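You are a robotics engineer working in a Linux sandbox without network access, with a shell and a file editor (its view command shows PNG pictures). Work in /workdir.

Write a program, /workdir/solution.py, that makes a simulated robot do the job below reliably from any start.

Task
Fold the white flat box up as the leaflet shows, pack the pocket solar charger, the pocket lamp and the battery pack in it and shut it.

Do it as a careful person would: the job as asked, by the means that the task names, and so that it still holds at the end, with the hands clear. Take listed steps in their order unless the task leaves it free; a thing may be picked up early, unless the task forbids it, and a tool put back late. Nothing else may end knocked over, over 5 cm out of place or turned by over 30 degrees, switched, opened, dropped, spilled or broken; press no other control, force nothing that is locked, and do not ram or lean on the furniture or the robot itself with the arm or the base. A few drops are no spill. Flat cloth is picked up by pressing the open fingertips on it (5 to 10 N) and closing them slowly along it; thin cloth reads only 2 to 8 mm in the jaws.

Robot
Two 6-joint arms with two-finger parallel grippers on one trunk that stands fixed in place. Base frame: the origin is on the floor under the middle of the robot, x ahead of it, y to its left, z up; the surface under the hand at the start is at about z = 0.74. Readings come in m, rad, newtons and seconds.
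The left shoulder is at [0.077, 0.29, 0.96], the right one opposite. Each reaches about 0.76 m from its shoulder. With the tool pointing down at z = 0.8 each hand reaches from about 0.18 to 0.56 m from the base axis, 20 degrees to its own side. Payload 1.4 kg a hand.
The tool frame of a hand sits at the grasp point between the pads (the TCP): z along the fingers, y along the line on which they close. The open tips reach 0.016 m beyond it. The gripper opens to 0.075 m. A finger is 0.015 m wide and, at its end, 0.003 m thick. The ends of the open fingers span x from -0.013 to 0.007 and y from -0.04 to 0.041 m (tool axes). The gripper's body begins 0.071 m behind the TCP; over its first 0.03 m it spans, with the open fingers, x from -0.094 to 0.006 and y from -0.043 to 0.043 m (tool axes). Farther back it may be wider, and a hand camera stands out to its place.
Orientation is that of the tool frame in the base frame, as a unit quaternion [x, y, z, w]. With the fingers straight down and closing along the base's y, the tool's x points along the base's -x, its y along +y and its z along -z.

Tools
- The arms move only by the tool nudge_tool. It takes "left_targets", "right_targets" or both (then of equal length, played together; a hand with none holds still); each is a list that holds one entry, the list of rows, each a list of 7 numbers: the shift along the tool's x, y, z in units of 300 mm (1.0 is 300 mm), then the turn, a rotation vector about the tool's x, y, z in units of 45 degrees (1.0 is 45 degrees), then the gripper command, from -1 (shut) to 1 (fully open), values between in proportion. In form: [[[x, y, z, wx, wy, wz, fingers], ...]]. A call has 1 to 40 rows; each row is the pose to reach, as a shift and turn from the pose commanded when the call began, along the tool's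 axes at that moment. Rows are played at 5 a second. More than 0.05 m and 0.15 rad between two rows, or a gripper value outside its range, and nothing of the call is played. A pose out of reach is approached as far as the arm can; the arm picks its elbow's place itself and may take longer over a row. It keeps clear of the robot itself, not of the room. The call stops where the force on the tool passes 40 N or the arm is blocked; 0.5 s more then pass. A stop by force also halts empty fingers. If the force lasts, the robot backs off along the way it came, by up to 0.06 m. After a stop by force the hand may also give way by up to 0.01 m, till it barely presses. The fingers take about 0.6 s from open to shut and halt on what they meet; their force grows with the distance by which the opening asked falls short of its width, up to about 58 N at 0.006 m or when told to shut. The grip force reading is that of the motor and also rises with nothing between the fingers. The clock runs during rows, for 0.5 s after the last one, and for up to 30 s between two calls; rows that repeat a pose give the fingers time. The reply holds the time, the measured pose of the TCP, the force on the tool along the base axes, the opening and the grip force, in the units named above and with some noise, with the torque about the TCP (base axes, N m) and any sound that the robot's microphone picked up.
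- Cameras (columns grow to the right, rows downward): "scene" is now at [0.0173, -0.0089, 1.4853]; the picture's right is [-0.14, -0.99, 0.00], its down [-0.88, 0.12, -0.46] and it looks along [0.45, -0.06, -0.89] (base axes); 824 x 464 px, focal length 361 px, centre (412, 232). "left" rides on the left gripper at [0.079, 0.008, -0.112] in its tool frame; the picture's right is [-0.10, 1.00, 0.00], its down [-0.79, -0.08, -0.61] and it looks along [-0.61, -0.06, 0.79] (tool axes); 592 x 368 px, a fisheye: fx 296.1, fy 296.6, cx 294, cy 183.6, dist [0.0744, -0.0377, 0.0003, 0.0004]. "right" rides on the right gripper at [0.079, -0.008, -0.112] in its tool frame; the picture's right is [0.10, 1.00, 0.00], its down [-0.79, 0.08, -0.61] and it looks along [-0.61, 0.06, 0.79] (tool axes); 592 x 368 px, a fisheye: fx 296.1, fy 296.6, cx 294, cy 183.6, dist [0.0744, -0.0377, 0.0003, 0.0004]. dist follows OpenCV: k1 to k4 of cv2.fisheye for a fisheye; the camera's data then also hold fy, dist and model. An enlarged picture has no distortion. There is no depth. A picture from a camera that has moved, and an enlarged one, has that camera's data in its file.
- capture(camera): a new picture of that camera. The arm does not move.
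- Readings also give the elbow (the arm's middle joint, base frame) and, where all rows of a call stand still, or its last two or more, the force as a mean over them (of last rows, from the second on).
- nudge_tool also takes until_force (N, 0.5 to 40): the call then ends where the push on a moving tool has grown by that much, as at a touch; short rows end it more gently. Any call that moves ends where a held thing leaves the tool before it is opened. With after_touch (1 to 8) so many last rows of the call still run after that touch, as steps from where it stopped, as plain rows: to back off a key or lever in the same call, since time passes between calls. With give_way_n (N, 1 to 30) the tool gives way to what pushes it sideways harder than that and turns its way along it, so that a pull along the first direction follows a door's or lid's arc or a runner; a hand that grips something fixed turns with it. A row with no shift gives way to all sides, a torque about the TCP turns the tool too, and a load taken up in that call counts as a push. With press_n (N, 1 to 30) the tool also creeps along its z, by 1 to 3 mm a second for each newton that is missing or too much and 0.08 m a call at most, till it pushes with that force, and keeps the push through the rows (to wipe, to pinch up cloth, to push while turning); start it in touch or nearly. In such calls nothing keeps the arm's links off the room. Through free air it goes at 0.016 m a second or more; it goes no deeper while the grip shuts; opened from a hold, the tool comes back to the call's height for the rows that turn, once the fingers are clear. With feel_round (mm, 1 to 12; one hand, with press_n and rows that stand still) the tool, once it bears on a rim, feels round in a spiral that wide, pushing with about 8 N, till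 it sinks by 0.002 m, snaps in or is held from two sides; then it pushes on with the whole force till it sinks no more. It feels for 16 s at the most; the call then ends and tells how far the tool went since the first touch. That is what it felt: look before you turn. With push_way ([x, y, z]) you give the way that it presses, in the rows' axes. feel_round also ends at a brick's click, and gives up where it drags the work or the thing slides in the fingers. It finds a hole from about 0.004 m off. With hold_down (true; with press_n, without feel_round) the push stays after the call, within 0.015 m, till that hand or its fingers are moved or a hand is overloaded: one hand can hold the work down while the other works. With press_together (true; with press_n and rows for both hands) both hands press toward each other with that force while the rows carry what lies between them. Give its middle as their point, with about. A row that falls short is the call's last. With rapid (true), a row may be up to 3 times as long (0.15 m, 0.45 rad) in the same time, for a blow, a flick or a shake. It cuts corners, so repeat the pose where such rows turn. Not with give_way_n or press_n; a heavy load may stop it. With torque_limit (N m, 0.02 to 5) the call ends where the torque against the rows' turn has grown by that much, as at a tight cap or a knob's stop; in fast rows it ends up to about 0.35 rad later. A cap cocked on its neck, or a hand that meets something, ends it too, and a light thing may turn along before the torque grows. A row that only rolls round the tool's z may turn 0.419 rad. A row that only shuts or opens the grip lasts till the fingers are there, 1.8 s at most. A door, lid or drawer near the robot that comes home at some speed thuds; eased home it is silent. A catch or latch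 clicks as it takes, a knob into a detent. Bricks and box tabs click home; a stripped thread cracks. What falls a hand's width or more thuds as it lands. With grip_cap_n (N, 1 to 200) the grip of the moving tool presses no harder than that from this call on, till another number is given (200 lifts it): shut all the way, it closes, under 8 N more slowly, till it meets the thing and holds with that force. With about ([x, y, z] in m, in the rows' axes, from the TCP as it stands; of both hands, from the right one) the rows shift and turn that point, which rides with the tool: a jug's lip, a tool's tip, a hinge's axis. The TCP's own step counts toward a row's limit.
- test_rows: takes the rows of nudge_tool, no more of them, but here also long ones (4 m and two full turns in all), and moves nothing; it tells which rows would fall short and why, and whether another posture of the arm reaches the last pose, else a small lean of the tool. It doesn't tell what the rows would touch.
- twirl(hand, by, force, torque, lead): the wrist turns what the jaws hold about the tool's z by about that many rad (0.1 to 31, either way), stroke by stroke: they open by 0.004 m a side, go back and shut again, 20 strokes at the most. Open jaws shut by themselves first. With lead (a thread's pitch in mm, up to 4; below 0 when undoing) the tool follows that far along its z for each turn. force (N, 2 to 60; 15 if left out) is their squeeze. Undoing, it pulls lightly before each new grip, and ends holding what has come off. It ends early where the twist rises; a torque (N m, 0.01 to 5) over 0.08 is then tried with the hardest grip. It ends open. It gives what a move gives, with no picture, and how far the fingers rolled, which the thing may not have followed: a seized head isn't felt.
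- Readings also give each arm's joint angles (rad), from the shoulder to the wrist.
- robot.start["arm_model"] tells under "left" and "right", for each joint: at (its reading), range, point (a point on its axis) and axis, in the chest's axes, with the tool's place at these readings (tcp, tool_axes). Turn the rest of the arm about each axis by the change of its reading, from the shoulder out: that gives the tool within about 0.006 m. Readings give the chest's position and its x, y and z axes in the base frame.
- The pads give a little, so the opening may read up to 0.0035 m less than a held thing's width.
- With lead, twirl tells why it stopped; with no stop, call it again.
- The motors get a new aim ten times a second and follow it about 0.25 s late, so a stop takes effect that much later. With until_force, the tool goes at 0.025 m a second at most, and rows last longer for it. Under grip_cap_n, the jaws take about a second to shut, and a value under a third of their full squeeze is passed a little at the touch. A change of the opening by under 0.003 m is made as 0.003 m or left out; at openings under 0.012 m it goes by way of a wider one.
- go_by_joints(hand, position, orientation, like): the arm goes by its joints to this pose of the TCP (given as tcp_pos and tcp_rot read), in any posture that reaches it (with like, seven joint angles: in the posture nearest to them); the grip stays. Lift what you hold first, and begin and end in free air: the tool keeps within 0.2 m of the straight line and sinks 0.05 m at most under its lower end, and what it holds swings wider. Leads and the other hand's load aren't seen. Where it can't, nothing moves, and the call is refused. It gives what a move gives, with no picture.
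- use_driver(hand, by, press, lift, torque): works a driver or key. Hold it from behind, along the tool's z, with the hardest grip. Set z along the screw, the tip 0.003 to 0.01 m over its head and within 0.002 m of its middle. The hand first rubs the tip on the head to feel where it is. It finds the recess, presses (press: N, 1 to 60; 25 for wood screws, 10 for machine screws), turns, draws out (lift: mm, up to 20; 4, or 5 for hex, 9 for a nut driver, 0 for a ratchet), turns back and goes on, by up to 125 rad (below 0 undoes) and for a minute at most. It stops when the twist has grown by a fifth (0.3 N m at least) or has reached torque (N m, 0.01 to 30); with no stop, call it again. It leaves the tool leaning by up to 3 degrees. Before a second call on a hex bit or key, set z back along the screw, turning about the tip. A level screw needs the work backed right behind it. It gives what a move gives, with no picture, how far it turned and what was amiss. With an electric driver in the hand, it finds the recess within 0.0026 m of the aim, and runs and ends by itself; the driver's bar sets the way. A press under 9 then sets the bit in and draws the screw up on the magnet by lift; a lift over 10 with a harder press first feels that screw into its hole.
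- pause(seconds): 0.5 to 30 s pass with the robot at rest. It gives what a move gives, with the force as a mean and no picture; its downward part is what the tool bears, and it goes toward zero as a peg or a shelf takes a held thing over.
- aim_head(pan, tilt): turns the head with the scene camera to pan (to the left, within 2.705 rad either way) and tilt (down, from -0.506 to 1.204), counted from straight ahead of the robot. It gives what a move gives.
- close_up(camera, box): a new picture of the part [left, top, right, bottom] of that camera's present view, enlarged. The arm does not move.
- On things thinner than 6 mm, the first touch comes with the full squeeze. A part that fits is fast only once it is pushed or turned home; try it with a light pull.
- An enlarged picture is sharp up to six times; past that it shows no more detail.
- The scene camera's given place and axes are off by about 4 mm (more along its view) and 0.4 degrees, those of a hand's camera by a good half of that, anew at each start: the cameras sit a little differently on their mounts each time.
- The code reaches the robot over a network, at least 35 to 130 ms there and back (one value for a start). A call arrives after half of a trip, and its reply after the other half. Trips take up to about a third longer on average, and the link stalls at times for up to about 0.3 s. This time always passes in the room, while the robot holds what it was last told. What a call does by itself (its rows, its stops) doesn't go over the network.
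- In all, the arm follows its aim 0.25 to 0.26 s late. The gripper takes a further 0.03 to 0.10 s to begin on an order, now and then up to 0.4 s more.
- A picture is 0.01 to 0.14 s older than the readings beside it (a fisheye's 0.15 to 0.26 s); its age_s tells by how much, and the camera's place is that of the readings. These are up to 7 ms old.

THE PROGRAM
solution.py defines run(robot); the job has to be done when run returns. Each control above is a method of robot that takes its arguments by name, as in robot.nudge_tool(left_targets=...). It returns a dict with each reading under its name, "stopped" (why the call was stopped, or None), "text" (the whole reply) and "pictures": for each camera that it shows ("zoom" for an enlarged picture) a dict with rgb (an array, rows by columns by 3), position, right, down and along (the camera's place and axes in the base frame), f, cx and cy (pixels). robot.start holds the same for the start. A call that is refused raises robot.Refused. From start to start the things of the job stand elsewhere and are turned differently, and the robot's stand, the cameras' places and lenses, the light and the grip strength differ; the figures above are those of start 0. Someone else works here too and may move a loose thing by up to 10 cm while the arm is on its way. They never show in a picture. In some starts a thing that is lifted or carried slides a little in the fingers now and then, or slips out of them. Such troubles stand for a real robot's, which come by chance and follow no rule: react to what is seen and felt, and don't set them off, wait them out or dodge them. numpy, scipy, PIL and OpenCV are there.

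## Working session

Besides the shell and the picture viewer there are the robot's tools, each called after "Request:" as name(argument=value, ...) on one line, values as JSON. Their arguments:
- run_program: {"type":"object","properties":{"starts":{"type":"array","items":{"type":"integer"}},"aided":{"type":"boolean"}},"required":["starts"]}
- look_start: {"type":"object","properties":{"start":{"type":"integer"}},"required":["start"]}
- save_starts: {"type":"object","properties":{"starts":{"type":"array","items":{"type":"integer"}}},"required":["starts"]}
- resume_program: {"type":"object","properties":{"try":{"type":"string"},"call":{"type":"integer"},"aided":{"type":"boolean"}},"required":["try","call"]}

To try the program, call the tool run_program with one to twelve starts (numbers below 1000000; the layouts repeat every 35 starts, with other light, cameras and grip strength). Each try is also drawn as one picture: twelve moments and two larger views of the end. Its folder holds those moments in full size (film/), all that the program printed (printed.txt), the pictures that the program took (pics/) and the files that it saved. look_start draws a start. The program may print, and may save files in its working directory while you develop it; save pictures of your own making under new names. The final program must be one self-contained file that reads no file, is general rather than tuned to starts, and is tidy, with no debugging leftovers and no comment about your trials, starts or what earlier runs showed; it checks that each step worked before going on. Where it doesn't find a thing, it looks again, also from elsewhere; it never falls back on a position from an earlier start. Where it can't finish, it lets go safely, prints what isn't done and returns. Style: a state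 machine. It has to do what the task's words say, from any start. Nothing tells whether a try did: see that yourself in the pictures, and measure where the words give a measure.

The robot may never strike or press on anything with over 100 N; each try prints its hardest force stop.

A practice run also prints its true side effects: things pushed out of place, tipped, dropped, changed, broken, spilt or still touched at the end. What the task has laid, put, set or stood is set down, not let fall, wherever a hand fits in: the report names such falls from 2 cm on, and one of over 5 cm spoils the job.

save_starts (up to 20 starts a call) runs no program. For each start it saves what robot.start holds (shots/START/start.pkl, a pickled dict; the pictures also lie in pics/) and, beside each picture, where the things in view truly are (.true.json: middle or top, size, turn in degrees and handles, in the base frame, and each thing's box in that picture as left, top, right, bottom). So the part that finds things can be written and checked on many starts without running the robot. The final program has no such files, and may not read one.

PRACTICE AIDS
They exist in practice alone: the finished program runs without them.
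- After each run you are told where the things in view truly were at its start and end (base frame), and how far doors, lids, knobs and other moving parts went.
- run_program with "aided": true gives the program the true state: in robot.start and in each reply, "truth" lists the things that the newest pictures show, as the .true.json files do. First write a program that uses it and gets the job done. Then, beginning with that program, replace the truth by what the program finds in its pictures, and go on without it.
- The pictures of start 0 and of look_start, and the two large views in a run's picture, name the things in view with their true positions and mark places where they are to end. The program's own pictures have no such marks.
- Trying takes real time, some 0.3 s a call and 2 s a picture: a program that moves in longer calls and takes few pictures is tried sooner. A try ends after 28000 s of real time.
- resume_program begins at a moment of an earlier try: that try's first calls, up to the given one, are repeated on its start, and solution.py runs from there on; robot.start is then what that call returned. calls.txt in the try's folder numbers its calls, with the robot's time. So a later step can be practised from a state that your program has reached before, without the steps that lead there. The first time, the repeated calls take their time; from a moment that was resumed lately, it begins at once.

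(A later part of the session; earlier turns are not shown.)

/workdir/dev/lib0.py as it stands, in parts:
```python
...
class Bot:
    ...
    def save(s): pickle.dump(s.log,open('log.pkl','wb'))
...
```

View /workdir/pics/196_tray.png

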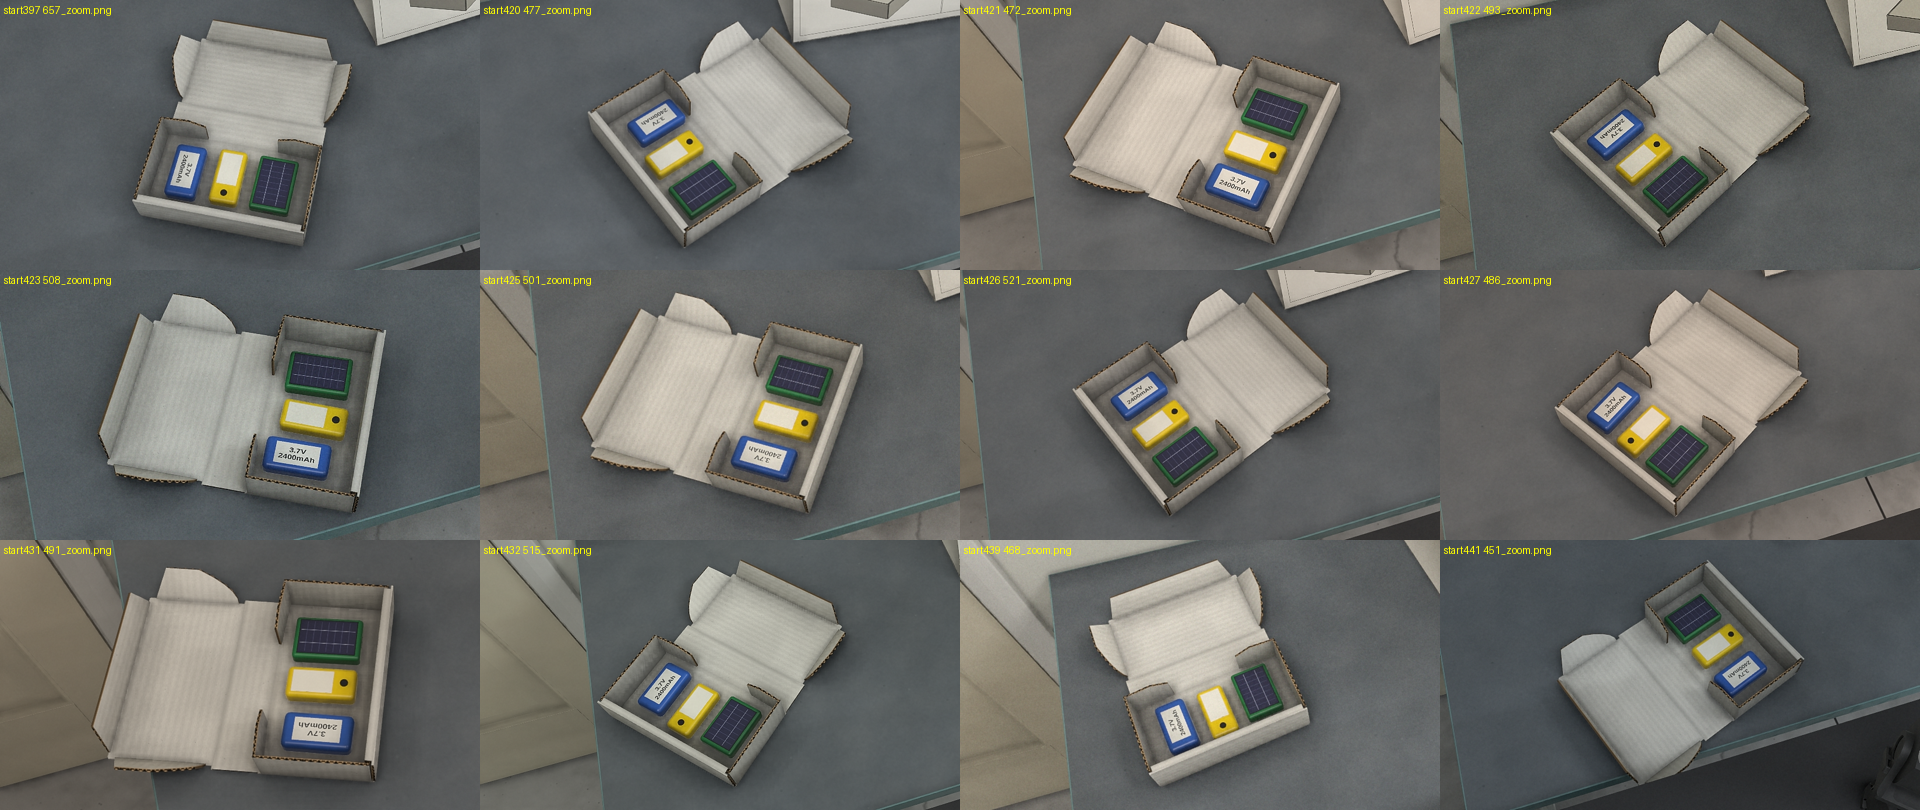

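View /workdir/pics/196_end.png

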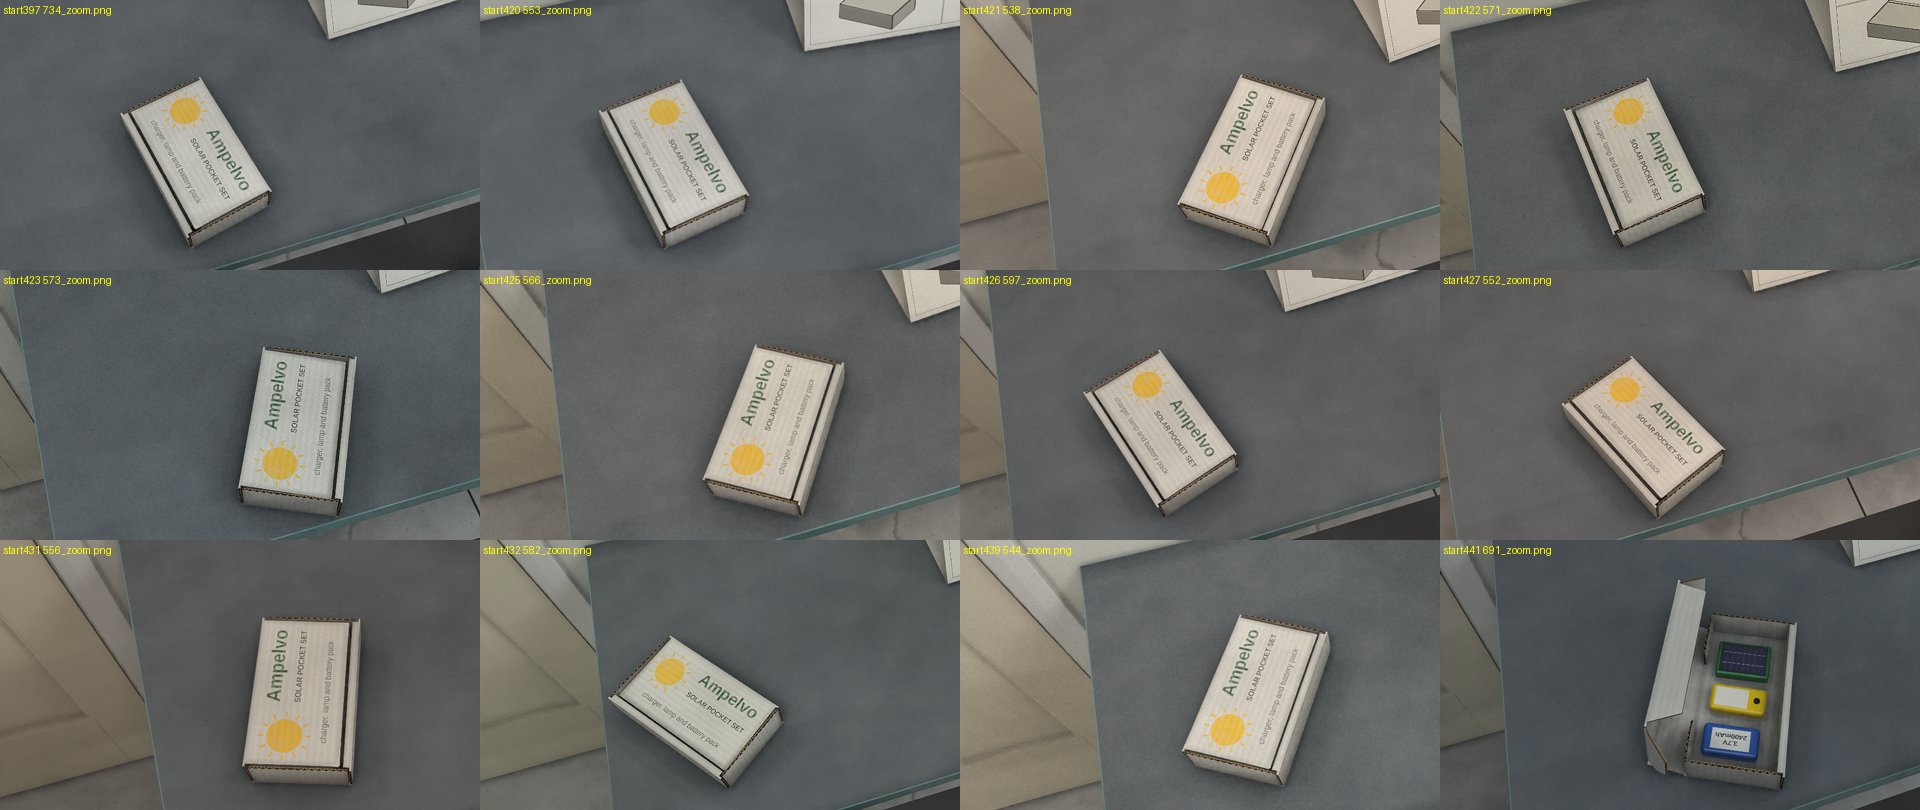

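View /workdir/runs/196_start441/film.png

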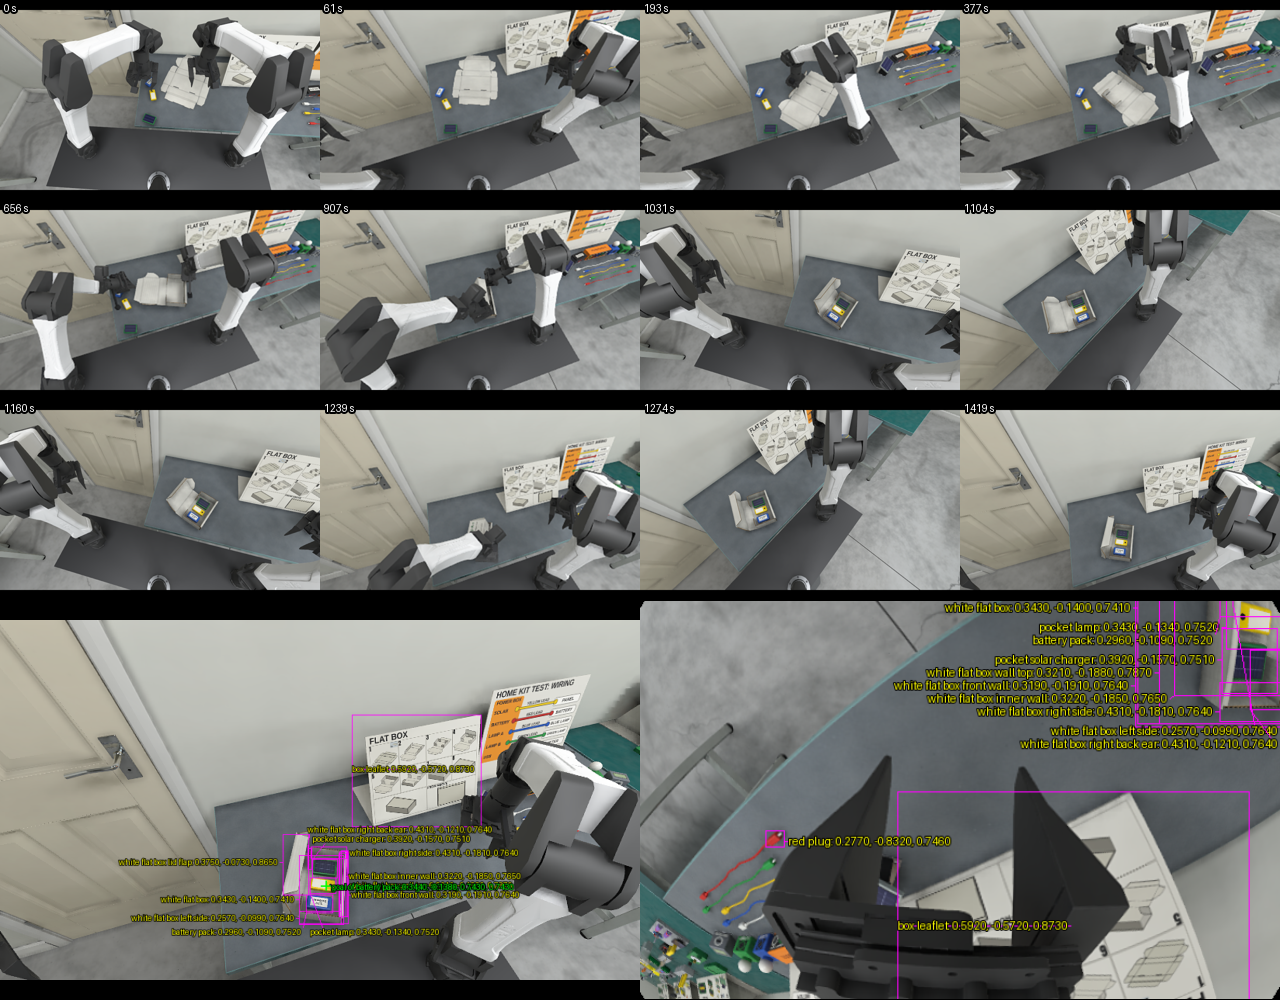

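```bash
cd /workdir && ls runs/196_start441/pics | grep -E 'png' | awk -F_ '$1>440' | tr '\n' ' '; echo; awk 'NR>410' runs/196_start441/calls.txt | cut -c1-110 | grep -v nudge | head -90
python3 - <<'E'
import glob,re
from PIL import Image, ImageDraw
fs=[f for f in sorted(glob.glob('runs/196_start441/pics/*_zoom.png')) if int(re.search(r'/(\d+)_',f.split('pics')[1]).group(1))>=451]
print(len(fs))
fs=fs[:20] if len(fs)<=20 else [fs[int(i*(len(fs)-1)/19)] for i in range(20)]
W,H=400,225
im=Image.new('RGB',(W*5,H*4))
for i,f in enumerate(fs):
    p=Image.open(f).convert('RGB').resize((W,H)); ImageDraw.Draw(p).text((3,3),f.split('/')[-1],fill='yellow'); im.paste(p,(i%5*W,i//5*H))
im.save('pics/196_441_lid.png')
E
```

```text
447_zoom.png 451_zoom.png 456_zoom.png 462_zoom.png 468_zoom.png 497_zoom.png 498_scene.png 499_zoom.png 500_scene.png 501_zoom.png 503_scene.png 504_zoom.png 506_scene.png 507_zoom.png 509_scene.png 510_zoom.png 516_zoom.png 521_zoom.png 522_scene.png 523_zoom.png 525_scene.png 526_zoom.png 528_scene.png 529_zoom.png 531_scene.png 532_zoom.png 534_scene.png 535_zoom.png 541_zoom.png 546_zoom.png 547_scene.png 548_zoom.png 550_scene.png 551_zoom.png 553_scene.png 554_zoom.png 556_scene.png 557_zoom.png 559_scene.png 560_zoom.png 566_zoom.png 572_zoom.png 573_scene.png 574_zoom.png 576_scene.png 577_zoom.png 579_scene.png 580_zoom.png 582_scene.png 583_zoom.png 585_scene.png 586_zoom.png 592_zoom.png 616_zoom.png 617_scene.png 618_zoom.png 620_scene.png 621_zoom.png 623_scene.png 624_zoom.png 626_scene.png 627_zoom.png 629_scene.png 630_zoom.png 636_zoom.png 661_zoom.png 667_zoom.png 691_zoom.png 
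411 866.5 s close_up
417 879.8 s close_up
421 889.8 s pause
426 907.2 s pause
440 929.2 s pause
445 946.3 s close_up
446 947.3 s capture
447 953.3 s close_up
448 954.3 s capture
449 960.4 s close_up
450 962.7 s aim_head
451 962.8 s capture
452 968.8 s close_up
453 971.4 s aim_head
454 971.5 s capture
455 977.6 s close_up
456 980.0 s aim_head
457 980.1 s capture
458 986.2 s close_up
464 1000.4 s close_up
469 1014.0 s close_up
470 1014.6 s capture
471 1021.1 s close_up
472 1022.9 s aim_head
473 1023.0 s capture
474 1028.9 s close_up
475 1030.9 s aim_head
476 1031.0 s capture
477 1036.9 s close_up
478 1039.2 s aim_head
479 1039.3 s capture
480 1045.5 s close_up
481 1047.5 s aim_head
482 1047.6 s capture
483 1053.8 s close_up
489 1067.2 s close_up
494 1081.1 s close_up
495 1081.7 s capture
496 1087.1 s close_up
497 1088.9 s aim_head
498 1089.0 s capture
499 1093.9 s close_up
500 1096.1 s aim_head
501 1096.2 s capture
502 1101.1 s close_up
503 1103.4 s aim_head
504 1103.5 s capture
505 1108.5 s close_up
506 1110.6 s aim_head
507 1110.7 s capture
508 1115.8 s close_up
514 1128.9 s close_up
520 1143.3 s close_up
521 1144.0 s capture
522 1150.0 s close_up
523 1151.9 s aim_head
524 1152.0 s capture
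525 1157.5 s close_up
526 1159.5 s aim_head
527 1159.6 s capture
528 1165.5 s close_up
529 1167.9 s aim_head
530 1168.0 s capture
531 1174.0 s close_up
532 1176.1 s aim_head
533 1176.2 s capture
534 1182.4 s close_up
540 1195.5 s close_up
545 1211.5 s pause
558 1232.7 s pause
563 1249.0 s close_up
564 1249.7 s capture
565 1256.1 s close_up
566 1257.9 s aim_head
567 1258.0 s capture
568 1264.0 s close_up
569 1266.0 s aim_head
570 1266.1 s capture
571 1272.0 s close_up
572 1274.3 s aim_head
573 1274.4 s capture
574 1280.6 s close_up
575 1282.7 s aim_head
576 1282.8 s capture
577 1289.0 s close_up
583 1302.7 s close_up
588 1316.4 s pause
602 1338.6 s pause
607 1354.1 s close_up
613 1367.6 s close_up
42
```

View /workdir/pics/196_441_lid.png

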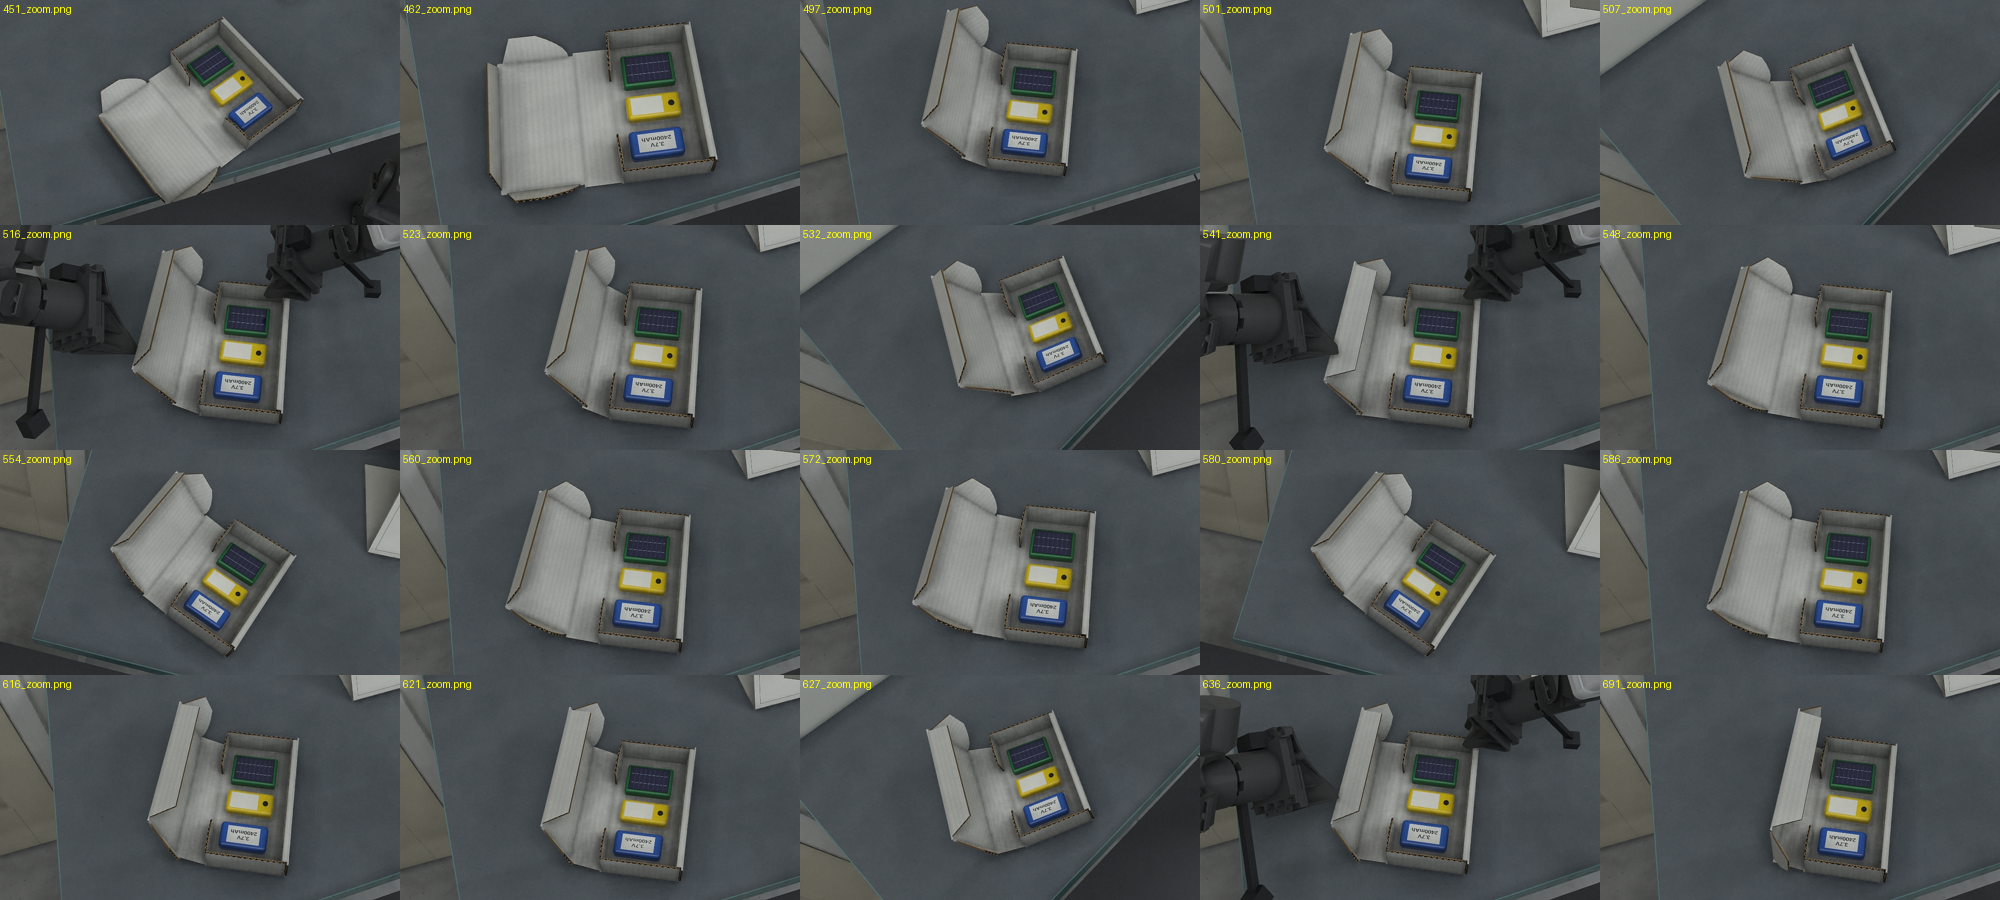

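```bash
cd /workdir && sed -n 298,400p parts/20_skills.py; grep -n "lid" parts/50_job.py parts/4*.py | head -60
```

```text
def press_front(v, R, height=50, when=None):
    """Press on the top of the locked front wall, which sinks its tabs fully into their slots."""
    edge = vec(-49, v, 49)
    return [Beat([(edge + up(height), R, 0), (), (edge + up(7),)], settle=True, when=when),
            Beat([(edge,)] + still(4, 0, up(-24)), step=4, when=when),
            Beat([(edge,), (edge + up(50),)], step=20, when=when)]


def fold_edge(grip, crease, top, heading, tilt):
    """One hand lifts the tray, so that the other gets a wing or the flap between its jaws and can bend it."""
    R = tool(heading, tilt, 42)
    low = 4.5 + drop(R, 54)
    beats = [Beat([((0, -62, 95), tool(heading, tilt, 20), 54), ((0, -58, low), R)], settle=True),
             Beat([((0, -12, low),)], step=12),
             Beat([(None, None, gap) for gap in (40, 28, 16, 0, 0)], jaws=(1, 16)),
             Beat([((0, -16 * sind(42), 1.5 + 16 * cosd(42)),)], step=8)]
    reach, slide, close, lower = within(crease, beats)
    return (by_holder(grip.take)
            + [reach.but(reach.ways[0], [(grip.carry.p + up(27),)]), slide, close,
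               lower.but(lower.ways[0], [(grip.carry.p - up(2),)]), Beat((), grip.let[0].ways[0], leave=True)]
            + within(crease, pinch_fold(48, top, heading, tilt)))


def fold_edge_again(crease, top, heading, tilt):
    """A wing or the flap that has sprung back too far still stands clear of the table, and is simply pinched."""
    R, along = tool(heading, tilt, 42), vec(0, -cosd(48), sind(48))
    return within(crease, [Beat([(70 * along + up(45), R, 28), (52 * along,)], settle=True),
                           Beat([(24 * along,)] + still(5, 0), step=10, jaws=(1, 16))]
                  + pinch_fold(48, top, heading, tilt))


def on_lid(a, r, v, depth):
    """A point r from the lid's crease and depth under the lid, with the back wall up and the lid bent by a."""
    return vec(56.5, v, 46.5) + r * vec(-sind(a), 0, cosd(a)) + depth * into_lid(a)


def into_lid(a):
    return vec(-cosd(a), 0, -sind(a))


def down_lid(a):
    return vec(sind(a), 0, -cosd(a))


def astride(a, v, push, squeeze=0, bear=0, gap=62, roll=18):
    """One finger on the lid at v, the other down beside its right wing. Bearing on the crease keeps the tray put."""
    R = turn(np.radians(roll) * down_lid(a)) @ tool(0, 55 - 0.6 * a)
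    return on_lid(a, 68, v, -3) + R[:, 1] * gap / 2, R, gap, push * into_lid(a) + bear * down_lid(a) + (0, squeeze, 0)


def raise_lid(state, flap, tilt, plate_lean):
    """Raise the back wall and the lid, and squeeze the wings in between the sides."""
    back_crease, wall, holder = vec(56.5, 0, 1.5), vec(-15, 96.5, 35), tool(180, 54)

    def behind(lean):
        return ry(lean) @ tool(-90, tilt)

    def by_flap(a, gap, out=0):
        p = vec(148.1, 0, 0) + (17 + out) * vec(cosd(flap), 0, sind(flap))
        return back_crease + ry(-a) @ p, behind(90 - flap - a), gap, ry(-a) @ up(1.5 * (a > 0))

    def under_lid(a):
        n = vec(-sind(a), 0, cosd(a))
        return back_crease + (110 * cosd(a), -50, 110 * sind(a)) - 5 * n, behind(40), 0, 1.5 * n

    def plate(a, v, squeeze=0):
        R = turn(-np.radians(np.interp(v, (95, 118), (14, 2))) * down_lid(a)) @ tool(180, plate_lean)
        return on_lid(a, 64, v, 16), R, 0, squeeze * ((0, -1, 0) + 0.5 * down_lid(a))

    away = -holder[:, 2]
    over_wall = [(wall + 30 * away + up(50), holder, 30), (wall + 30 * away,)]
    hold_wall = Beat((), [(wall,)] + still(4, 0) + still(2, 0, up(-9)), step=12, jaws=CARD)
    behind_lid = (on_lid(12, 66, -50, -3), behind(40), 0, 2 * into_lid(12))
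    lift = [((180, -50, 14),)] + [under_lid(a) for a in (15, 30, 45, 60, 75, 90)]
    beyond = [((250, -50, 140), behind(30), 0), ((250, -50, 14), behind(40))]
    if state == "open":
        beats = [
            Beat([(by_flap(0, 36, 45)[0] + up(40), behind(90 - flap), 36), by_flap(0, 36, 34)], over_wall, settle=True),
            hold_wall,
            Beat([by_flap(0, 36)] + [by_flap(0, 0)] * 4, jaws=CARD),
            Beat([by_flap(a, 0) for a in (12, 24, 36, 50)], step=30, wait=1.5),
            Beat([by_flap(36, 0), by_flap(26, 0)] + [by_flap(26, 36)] * 3 + [by_flap(26, 36, 45)] + beyond, step=35)]
    elif state == "half raised":
        beats = [Beat(beyond, over_wall, settle=True), hold_wall]
    else:
        beats = [Beat([((120, -50, 200), behind(40), 0), ((120, -50, 105),)], over_wall, settle=True), hold_wall]
    return beats + [
        Beat(lift * (state != "raised") + [behind_lid], step=20),
        Beat([astride(24, -52, 2, gap=gap, roll=-6) for gap in (0, 20, 40, 62)], step=20),
        Beat([astride(30, -52, 2.5, 0, 1)], wait=3),
        Beat([astride(26, -52, 1.5, 0, 1)],
             [(wall,)] + still(3, 24) + [(wall + 30 * away,), ((-50, 118, 76), plate(26, 118)[1])]),
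        Beat((), [((-50, 124, 80), None, 0)] * 2),
        Beat((), [plate(26, 120)], step=20, settle=True),
        Beat([astride(26, -40, 1.5, 2, 1)] + [astride(28, -30, 2, 4.2, 2)] * 2,
             [plate(26, 107, 2)] + [plate(28, 96, 4.2)] * 2, step=6),
        *[Beat([astride(a, -29, 3, 5, 2)], [plate(a, 95, 5)], step=4) for a in (36, 45, 54, 62)],
        Beat([astride(64, -40, 3.5), astride(66, -52, 3.5)], [plate(62, 107), plate(62, 118)], step=10),
        Beat([astride(79, -52, 4, 0, 1)], [((-45, 125, 80),), ((-45, 135, 130),)], step=10, wait=3),
        Beat((), [()], leave=True),
        Beat([astride(50, -52, 0), ((20, -85, 150),)], step=12, leave=True)]


parts/50_job.py:138:def lid_steps():
parts/50_job.py:145:            variants = [raise_lid(*state, tilt, plate_lean)
parts/50_job.py:154:        raised = angles["back wall"] + angles["lid"]
parts/50_job.py:159:    def lid(back, top, wings, flap):
parts/50_job.py:160:        return {"back wall": back, "lid": top, "left wing": wings, "right wing": wings, "flap": flap}
parts/50_job.py:165:    shut, mishaps = lid(90, 92, 87, 88), [lid(*angles) for angles in flap_out + wings_out]
parts/50_job.py:166:    return [Shut(name, shut, {"back wall": 88, "lid": 88}, how, state, mishaps)
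parts/50_job.py:167:            for name, how in (("shut the lid", skills), ("press the front wall home", presses))]
parts/50_job.py:173:            edge_steps(), [Pack(item) for item in ITEMS], *([step] for step in lid_steps())]
parts/40_see.py:234:    def on_lid(self, frame):
parts/40_see.py:238:        """What lies in the tray or on the open lid goes along with the box."""
parts/40_see.py:240:            if self.in_tray(frame) or self.on_lid(frame):
```

```bash
cd /workdir && cmp solution.py runs/196_start441/solution.py && echo "identical to the tested file"; grep -nE "open\(|pickle|np\.load|imread|imwrite|\.save\(|truth|TODO|start [0-9]+|earlier run" solution.py | head; grep -nE "^(import|from) " solution.py; for r in runs/196_start*; do echo "== $r: $(grep -ciE 'thud|slip|left the tool' $r/calls.txt $r/printed.txt | tr '\n' ' ')"; done; grep -n "jaws read" -B6 -A2 solution.py | head -50; grep -n "seems to have been moved" -B6 solution.py | head -60
```

```text
identical to the tested file
7:import contextlib
8:import copy
9:import functools
10:import itertools
11:import re
12:from collections import namedtuple
14:import cv2
15:import numpy as np
16:from scipy import ndimage, optimize, sparse
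17:from scipy.sparse.csgraph import dijkstra
18:from scipy.spatial import KDTree
19:from scipy.spatial.transform import Rotation
== runs/196_start397: runs/196_start397/calls.txt:0 runs/196_start397/printed.txt:0 
== runs/196_start420: runs/196_start420/calls.txt:0 runs/196_start420/printed.txt:0 
== runs/196_start421: runs/196_start421/calls.txt:0 runs/196_start421/printed.txt:0 
== runs/196_start422: runs/196_start422/calls.txt:0 runs/196_start422/printed.txt:0 
== runs/196_start423: runs/196_start423/calls.txt:0 runs/196_start423/printed.txt:0 
== runs/196_start425: runs/196_start425/calls.txt:0 runs/196_start425/printed.txt:0 
== runs/196_start426: runs/196_start426/calls.txt:0 runs/196_start426/printed.txt:0 
== runs/196_start427: runs/196_start427/calls.txt:0 runs/196_start427/printed.txt:0 
== runs/196_start431: runs/196_start431/calls.txt:0 runs/196_start431/printed.txt:0 
== runs/196_start432: runs/196_start432/calls.txt:0 runs/196_start432/printed.txt:0 
== runs/196_start439: runs/196_start439/calls.txt:0 runs/196_start439/printed.txt:0 
== runs/196_start441: runs/196_start441/calls.txt:0 runs/196_start441/printed.txt:0 
1027-            if beat.wait:
1028-                self.wait(beat.wait)
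1029-            if beat.jaws:
1030-                holds = beat.jaws[0] <= arm.width <= beat.jaws[1]
1031-                self.missed = not (holds or self.missed)
1032-                if not holds:
1033:                    raise Trouble("the %s jaws read %.1f mm" % (arm.name, arm.width))
1034-            if beat.leave:
1035-                self.park(arm.name)
1953-
1954-    def doubt(self, name, frame):
1955-        """Break off over a thing that seems moved, unless a good look has already shown that it lies just there."""
1956-        before, self.doubted[name] = self.doubted.get(name), frame
1957-        if (not before or np.linalg.norm(before.origin - frame.origin) > 4
1958-                or abs(sind(before.pose[2] - frame.pose[2])) > 0.07):
1959:            raise Trouble("the %s seems to have been moved" % name)
```

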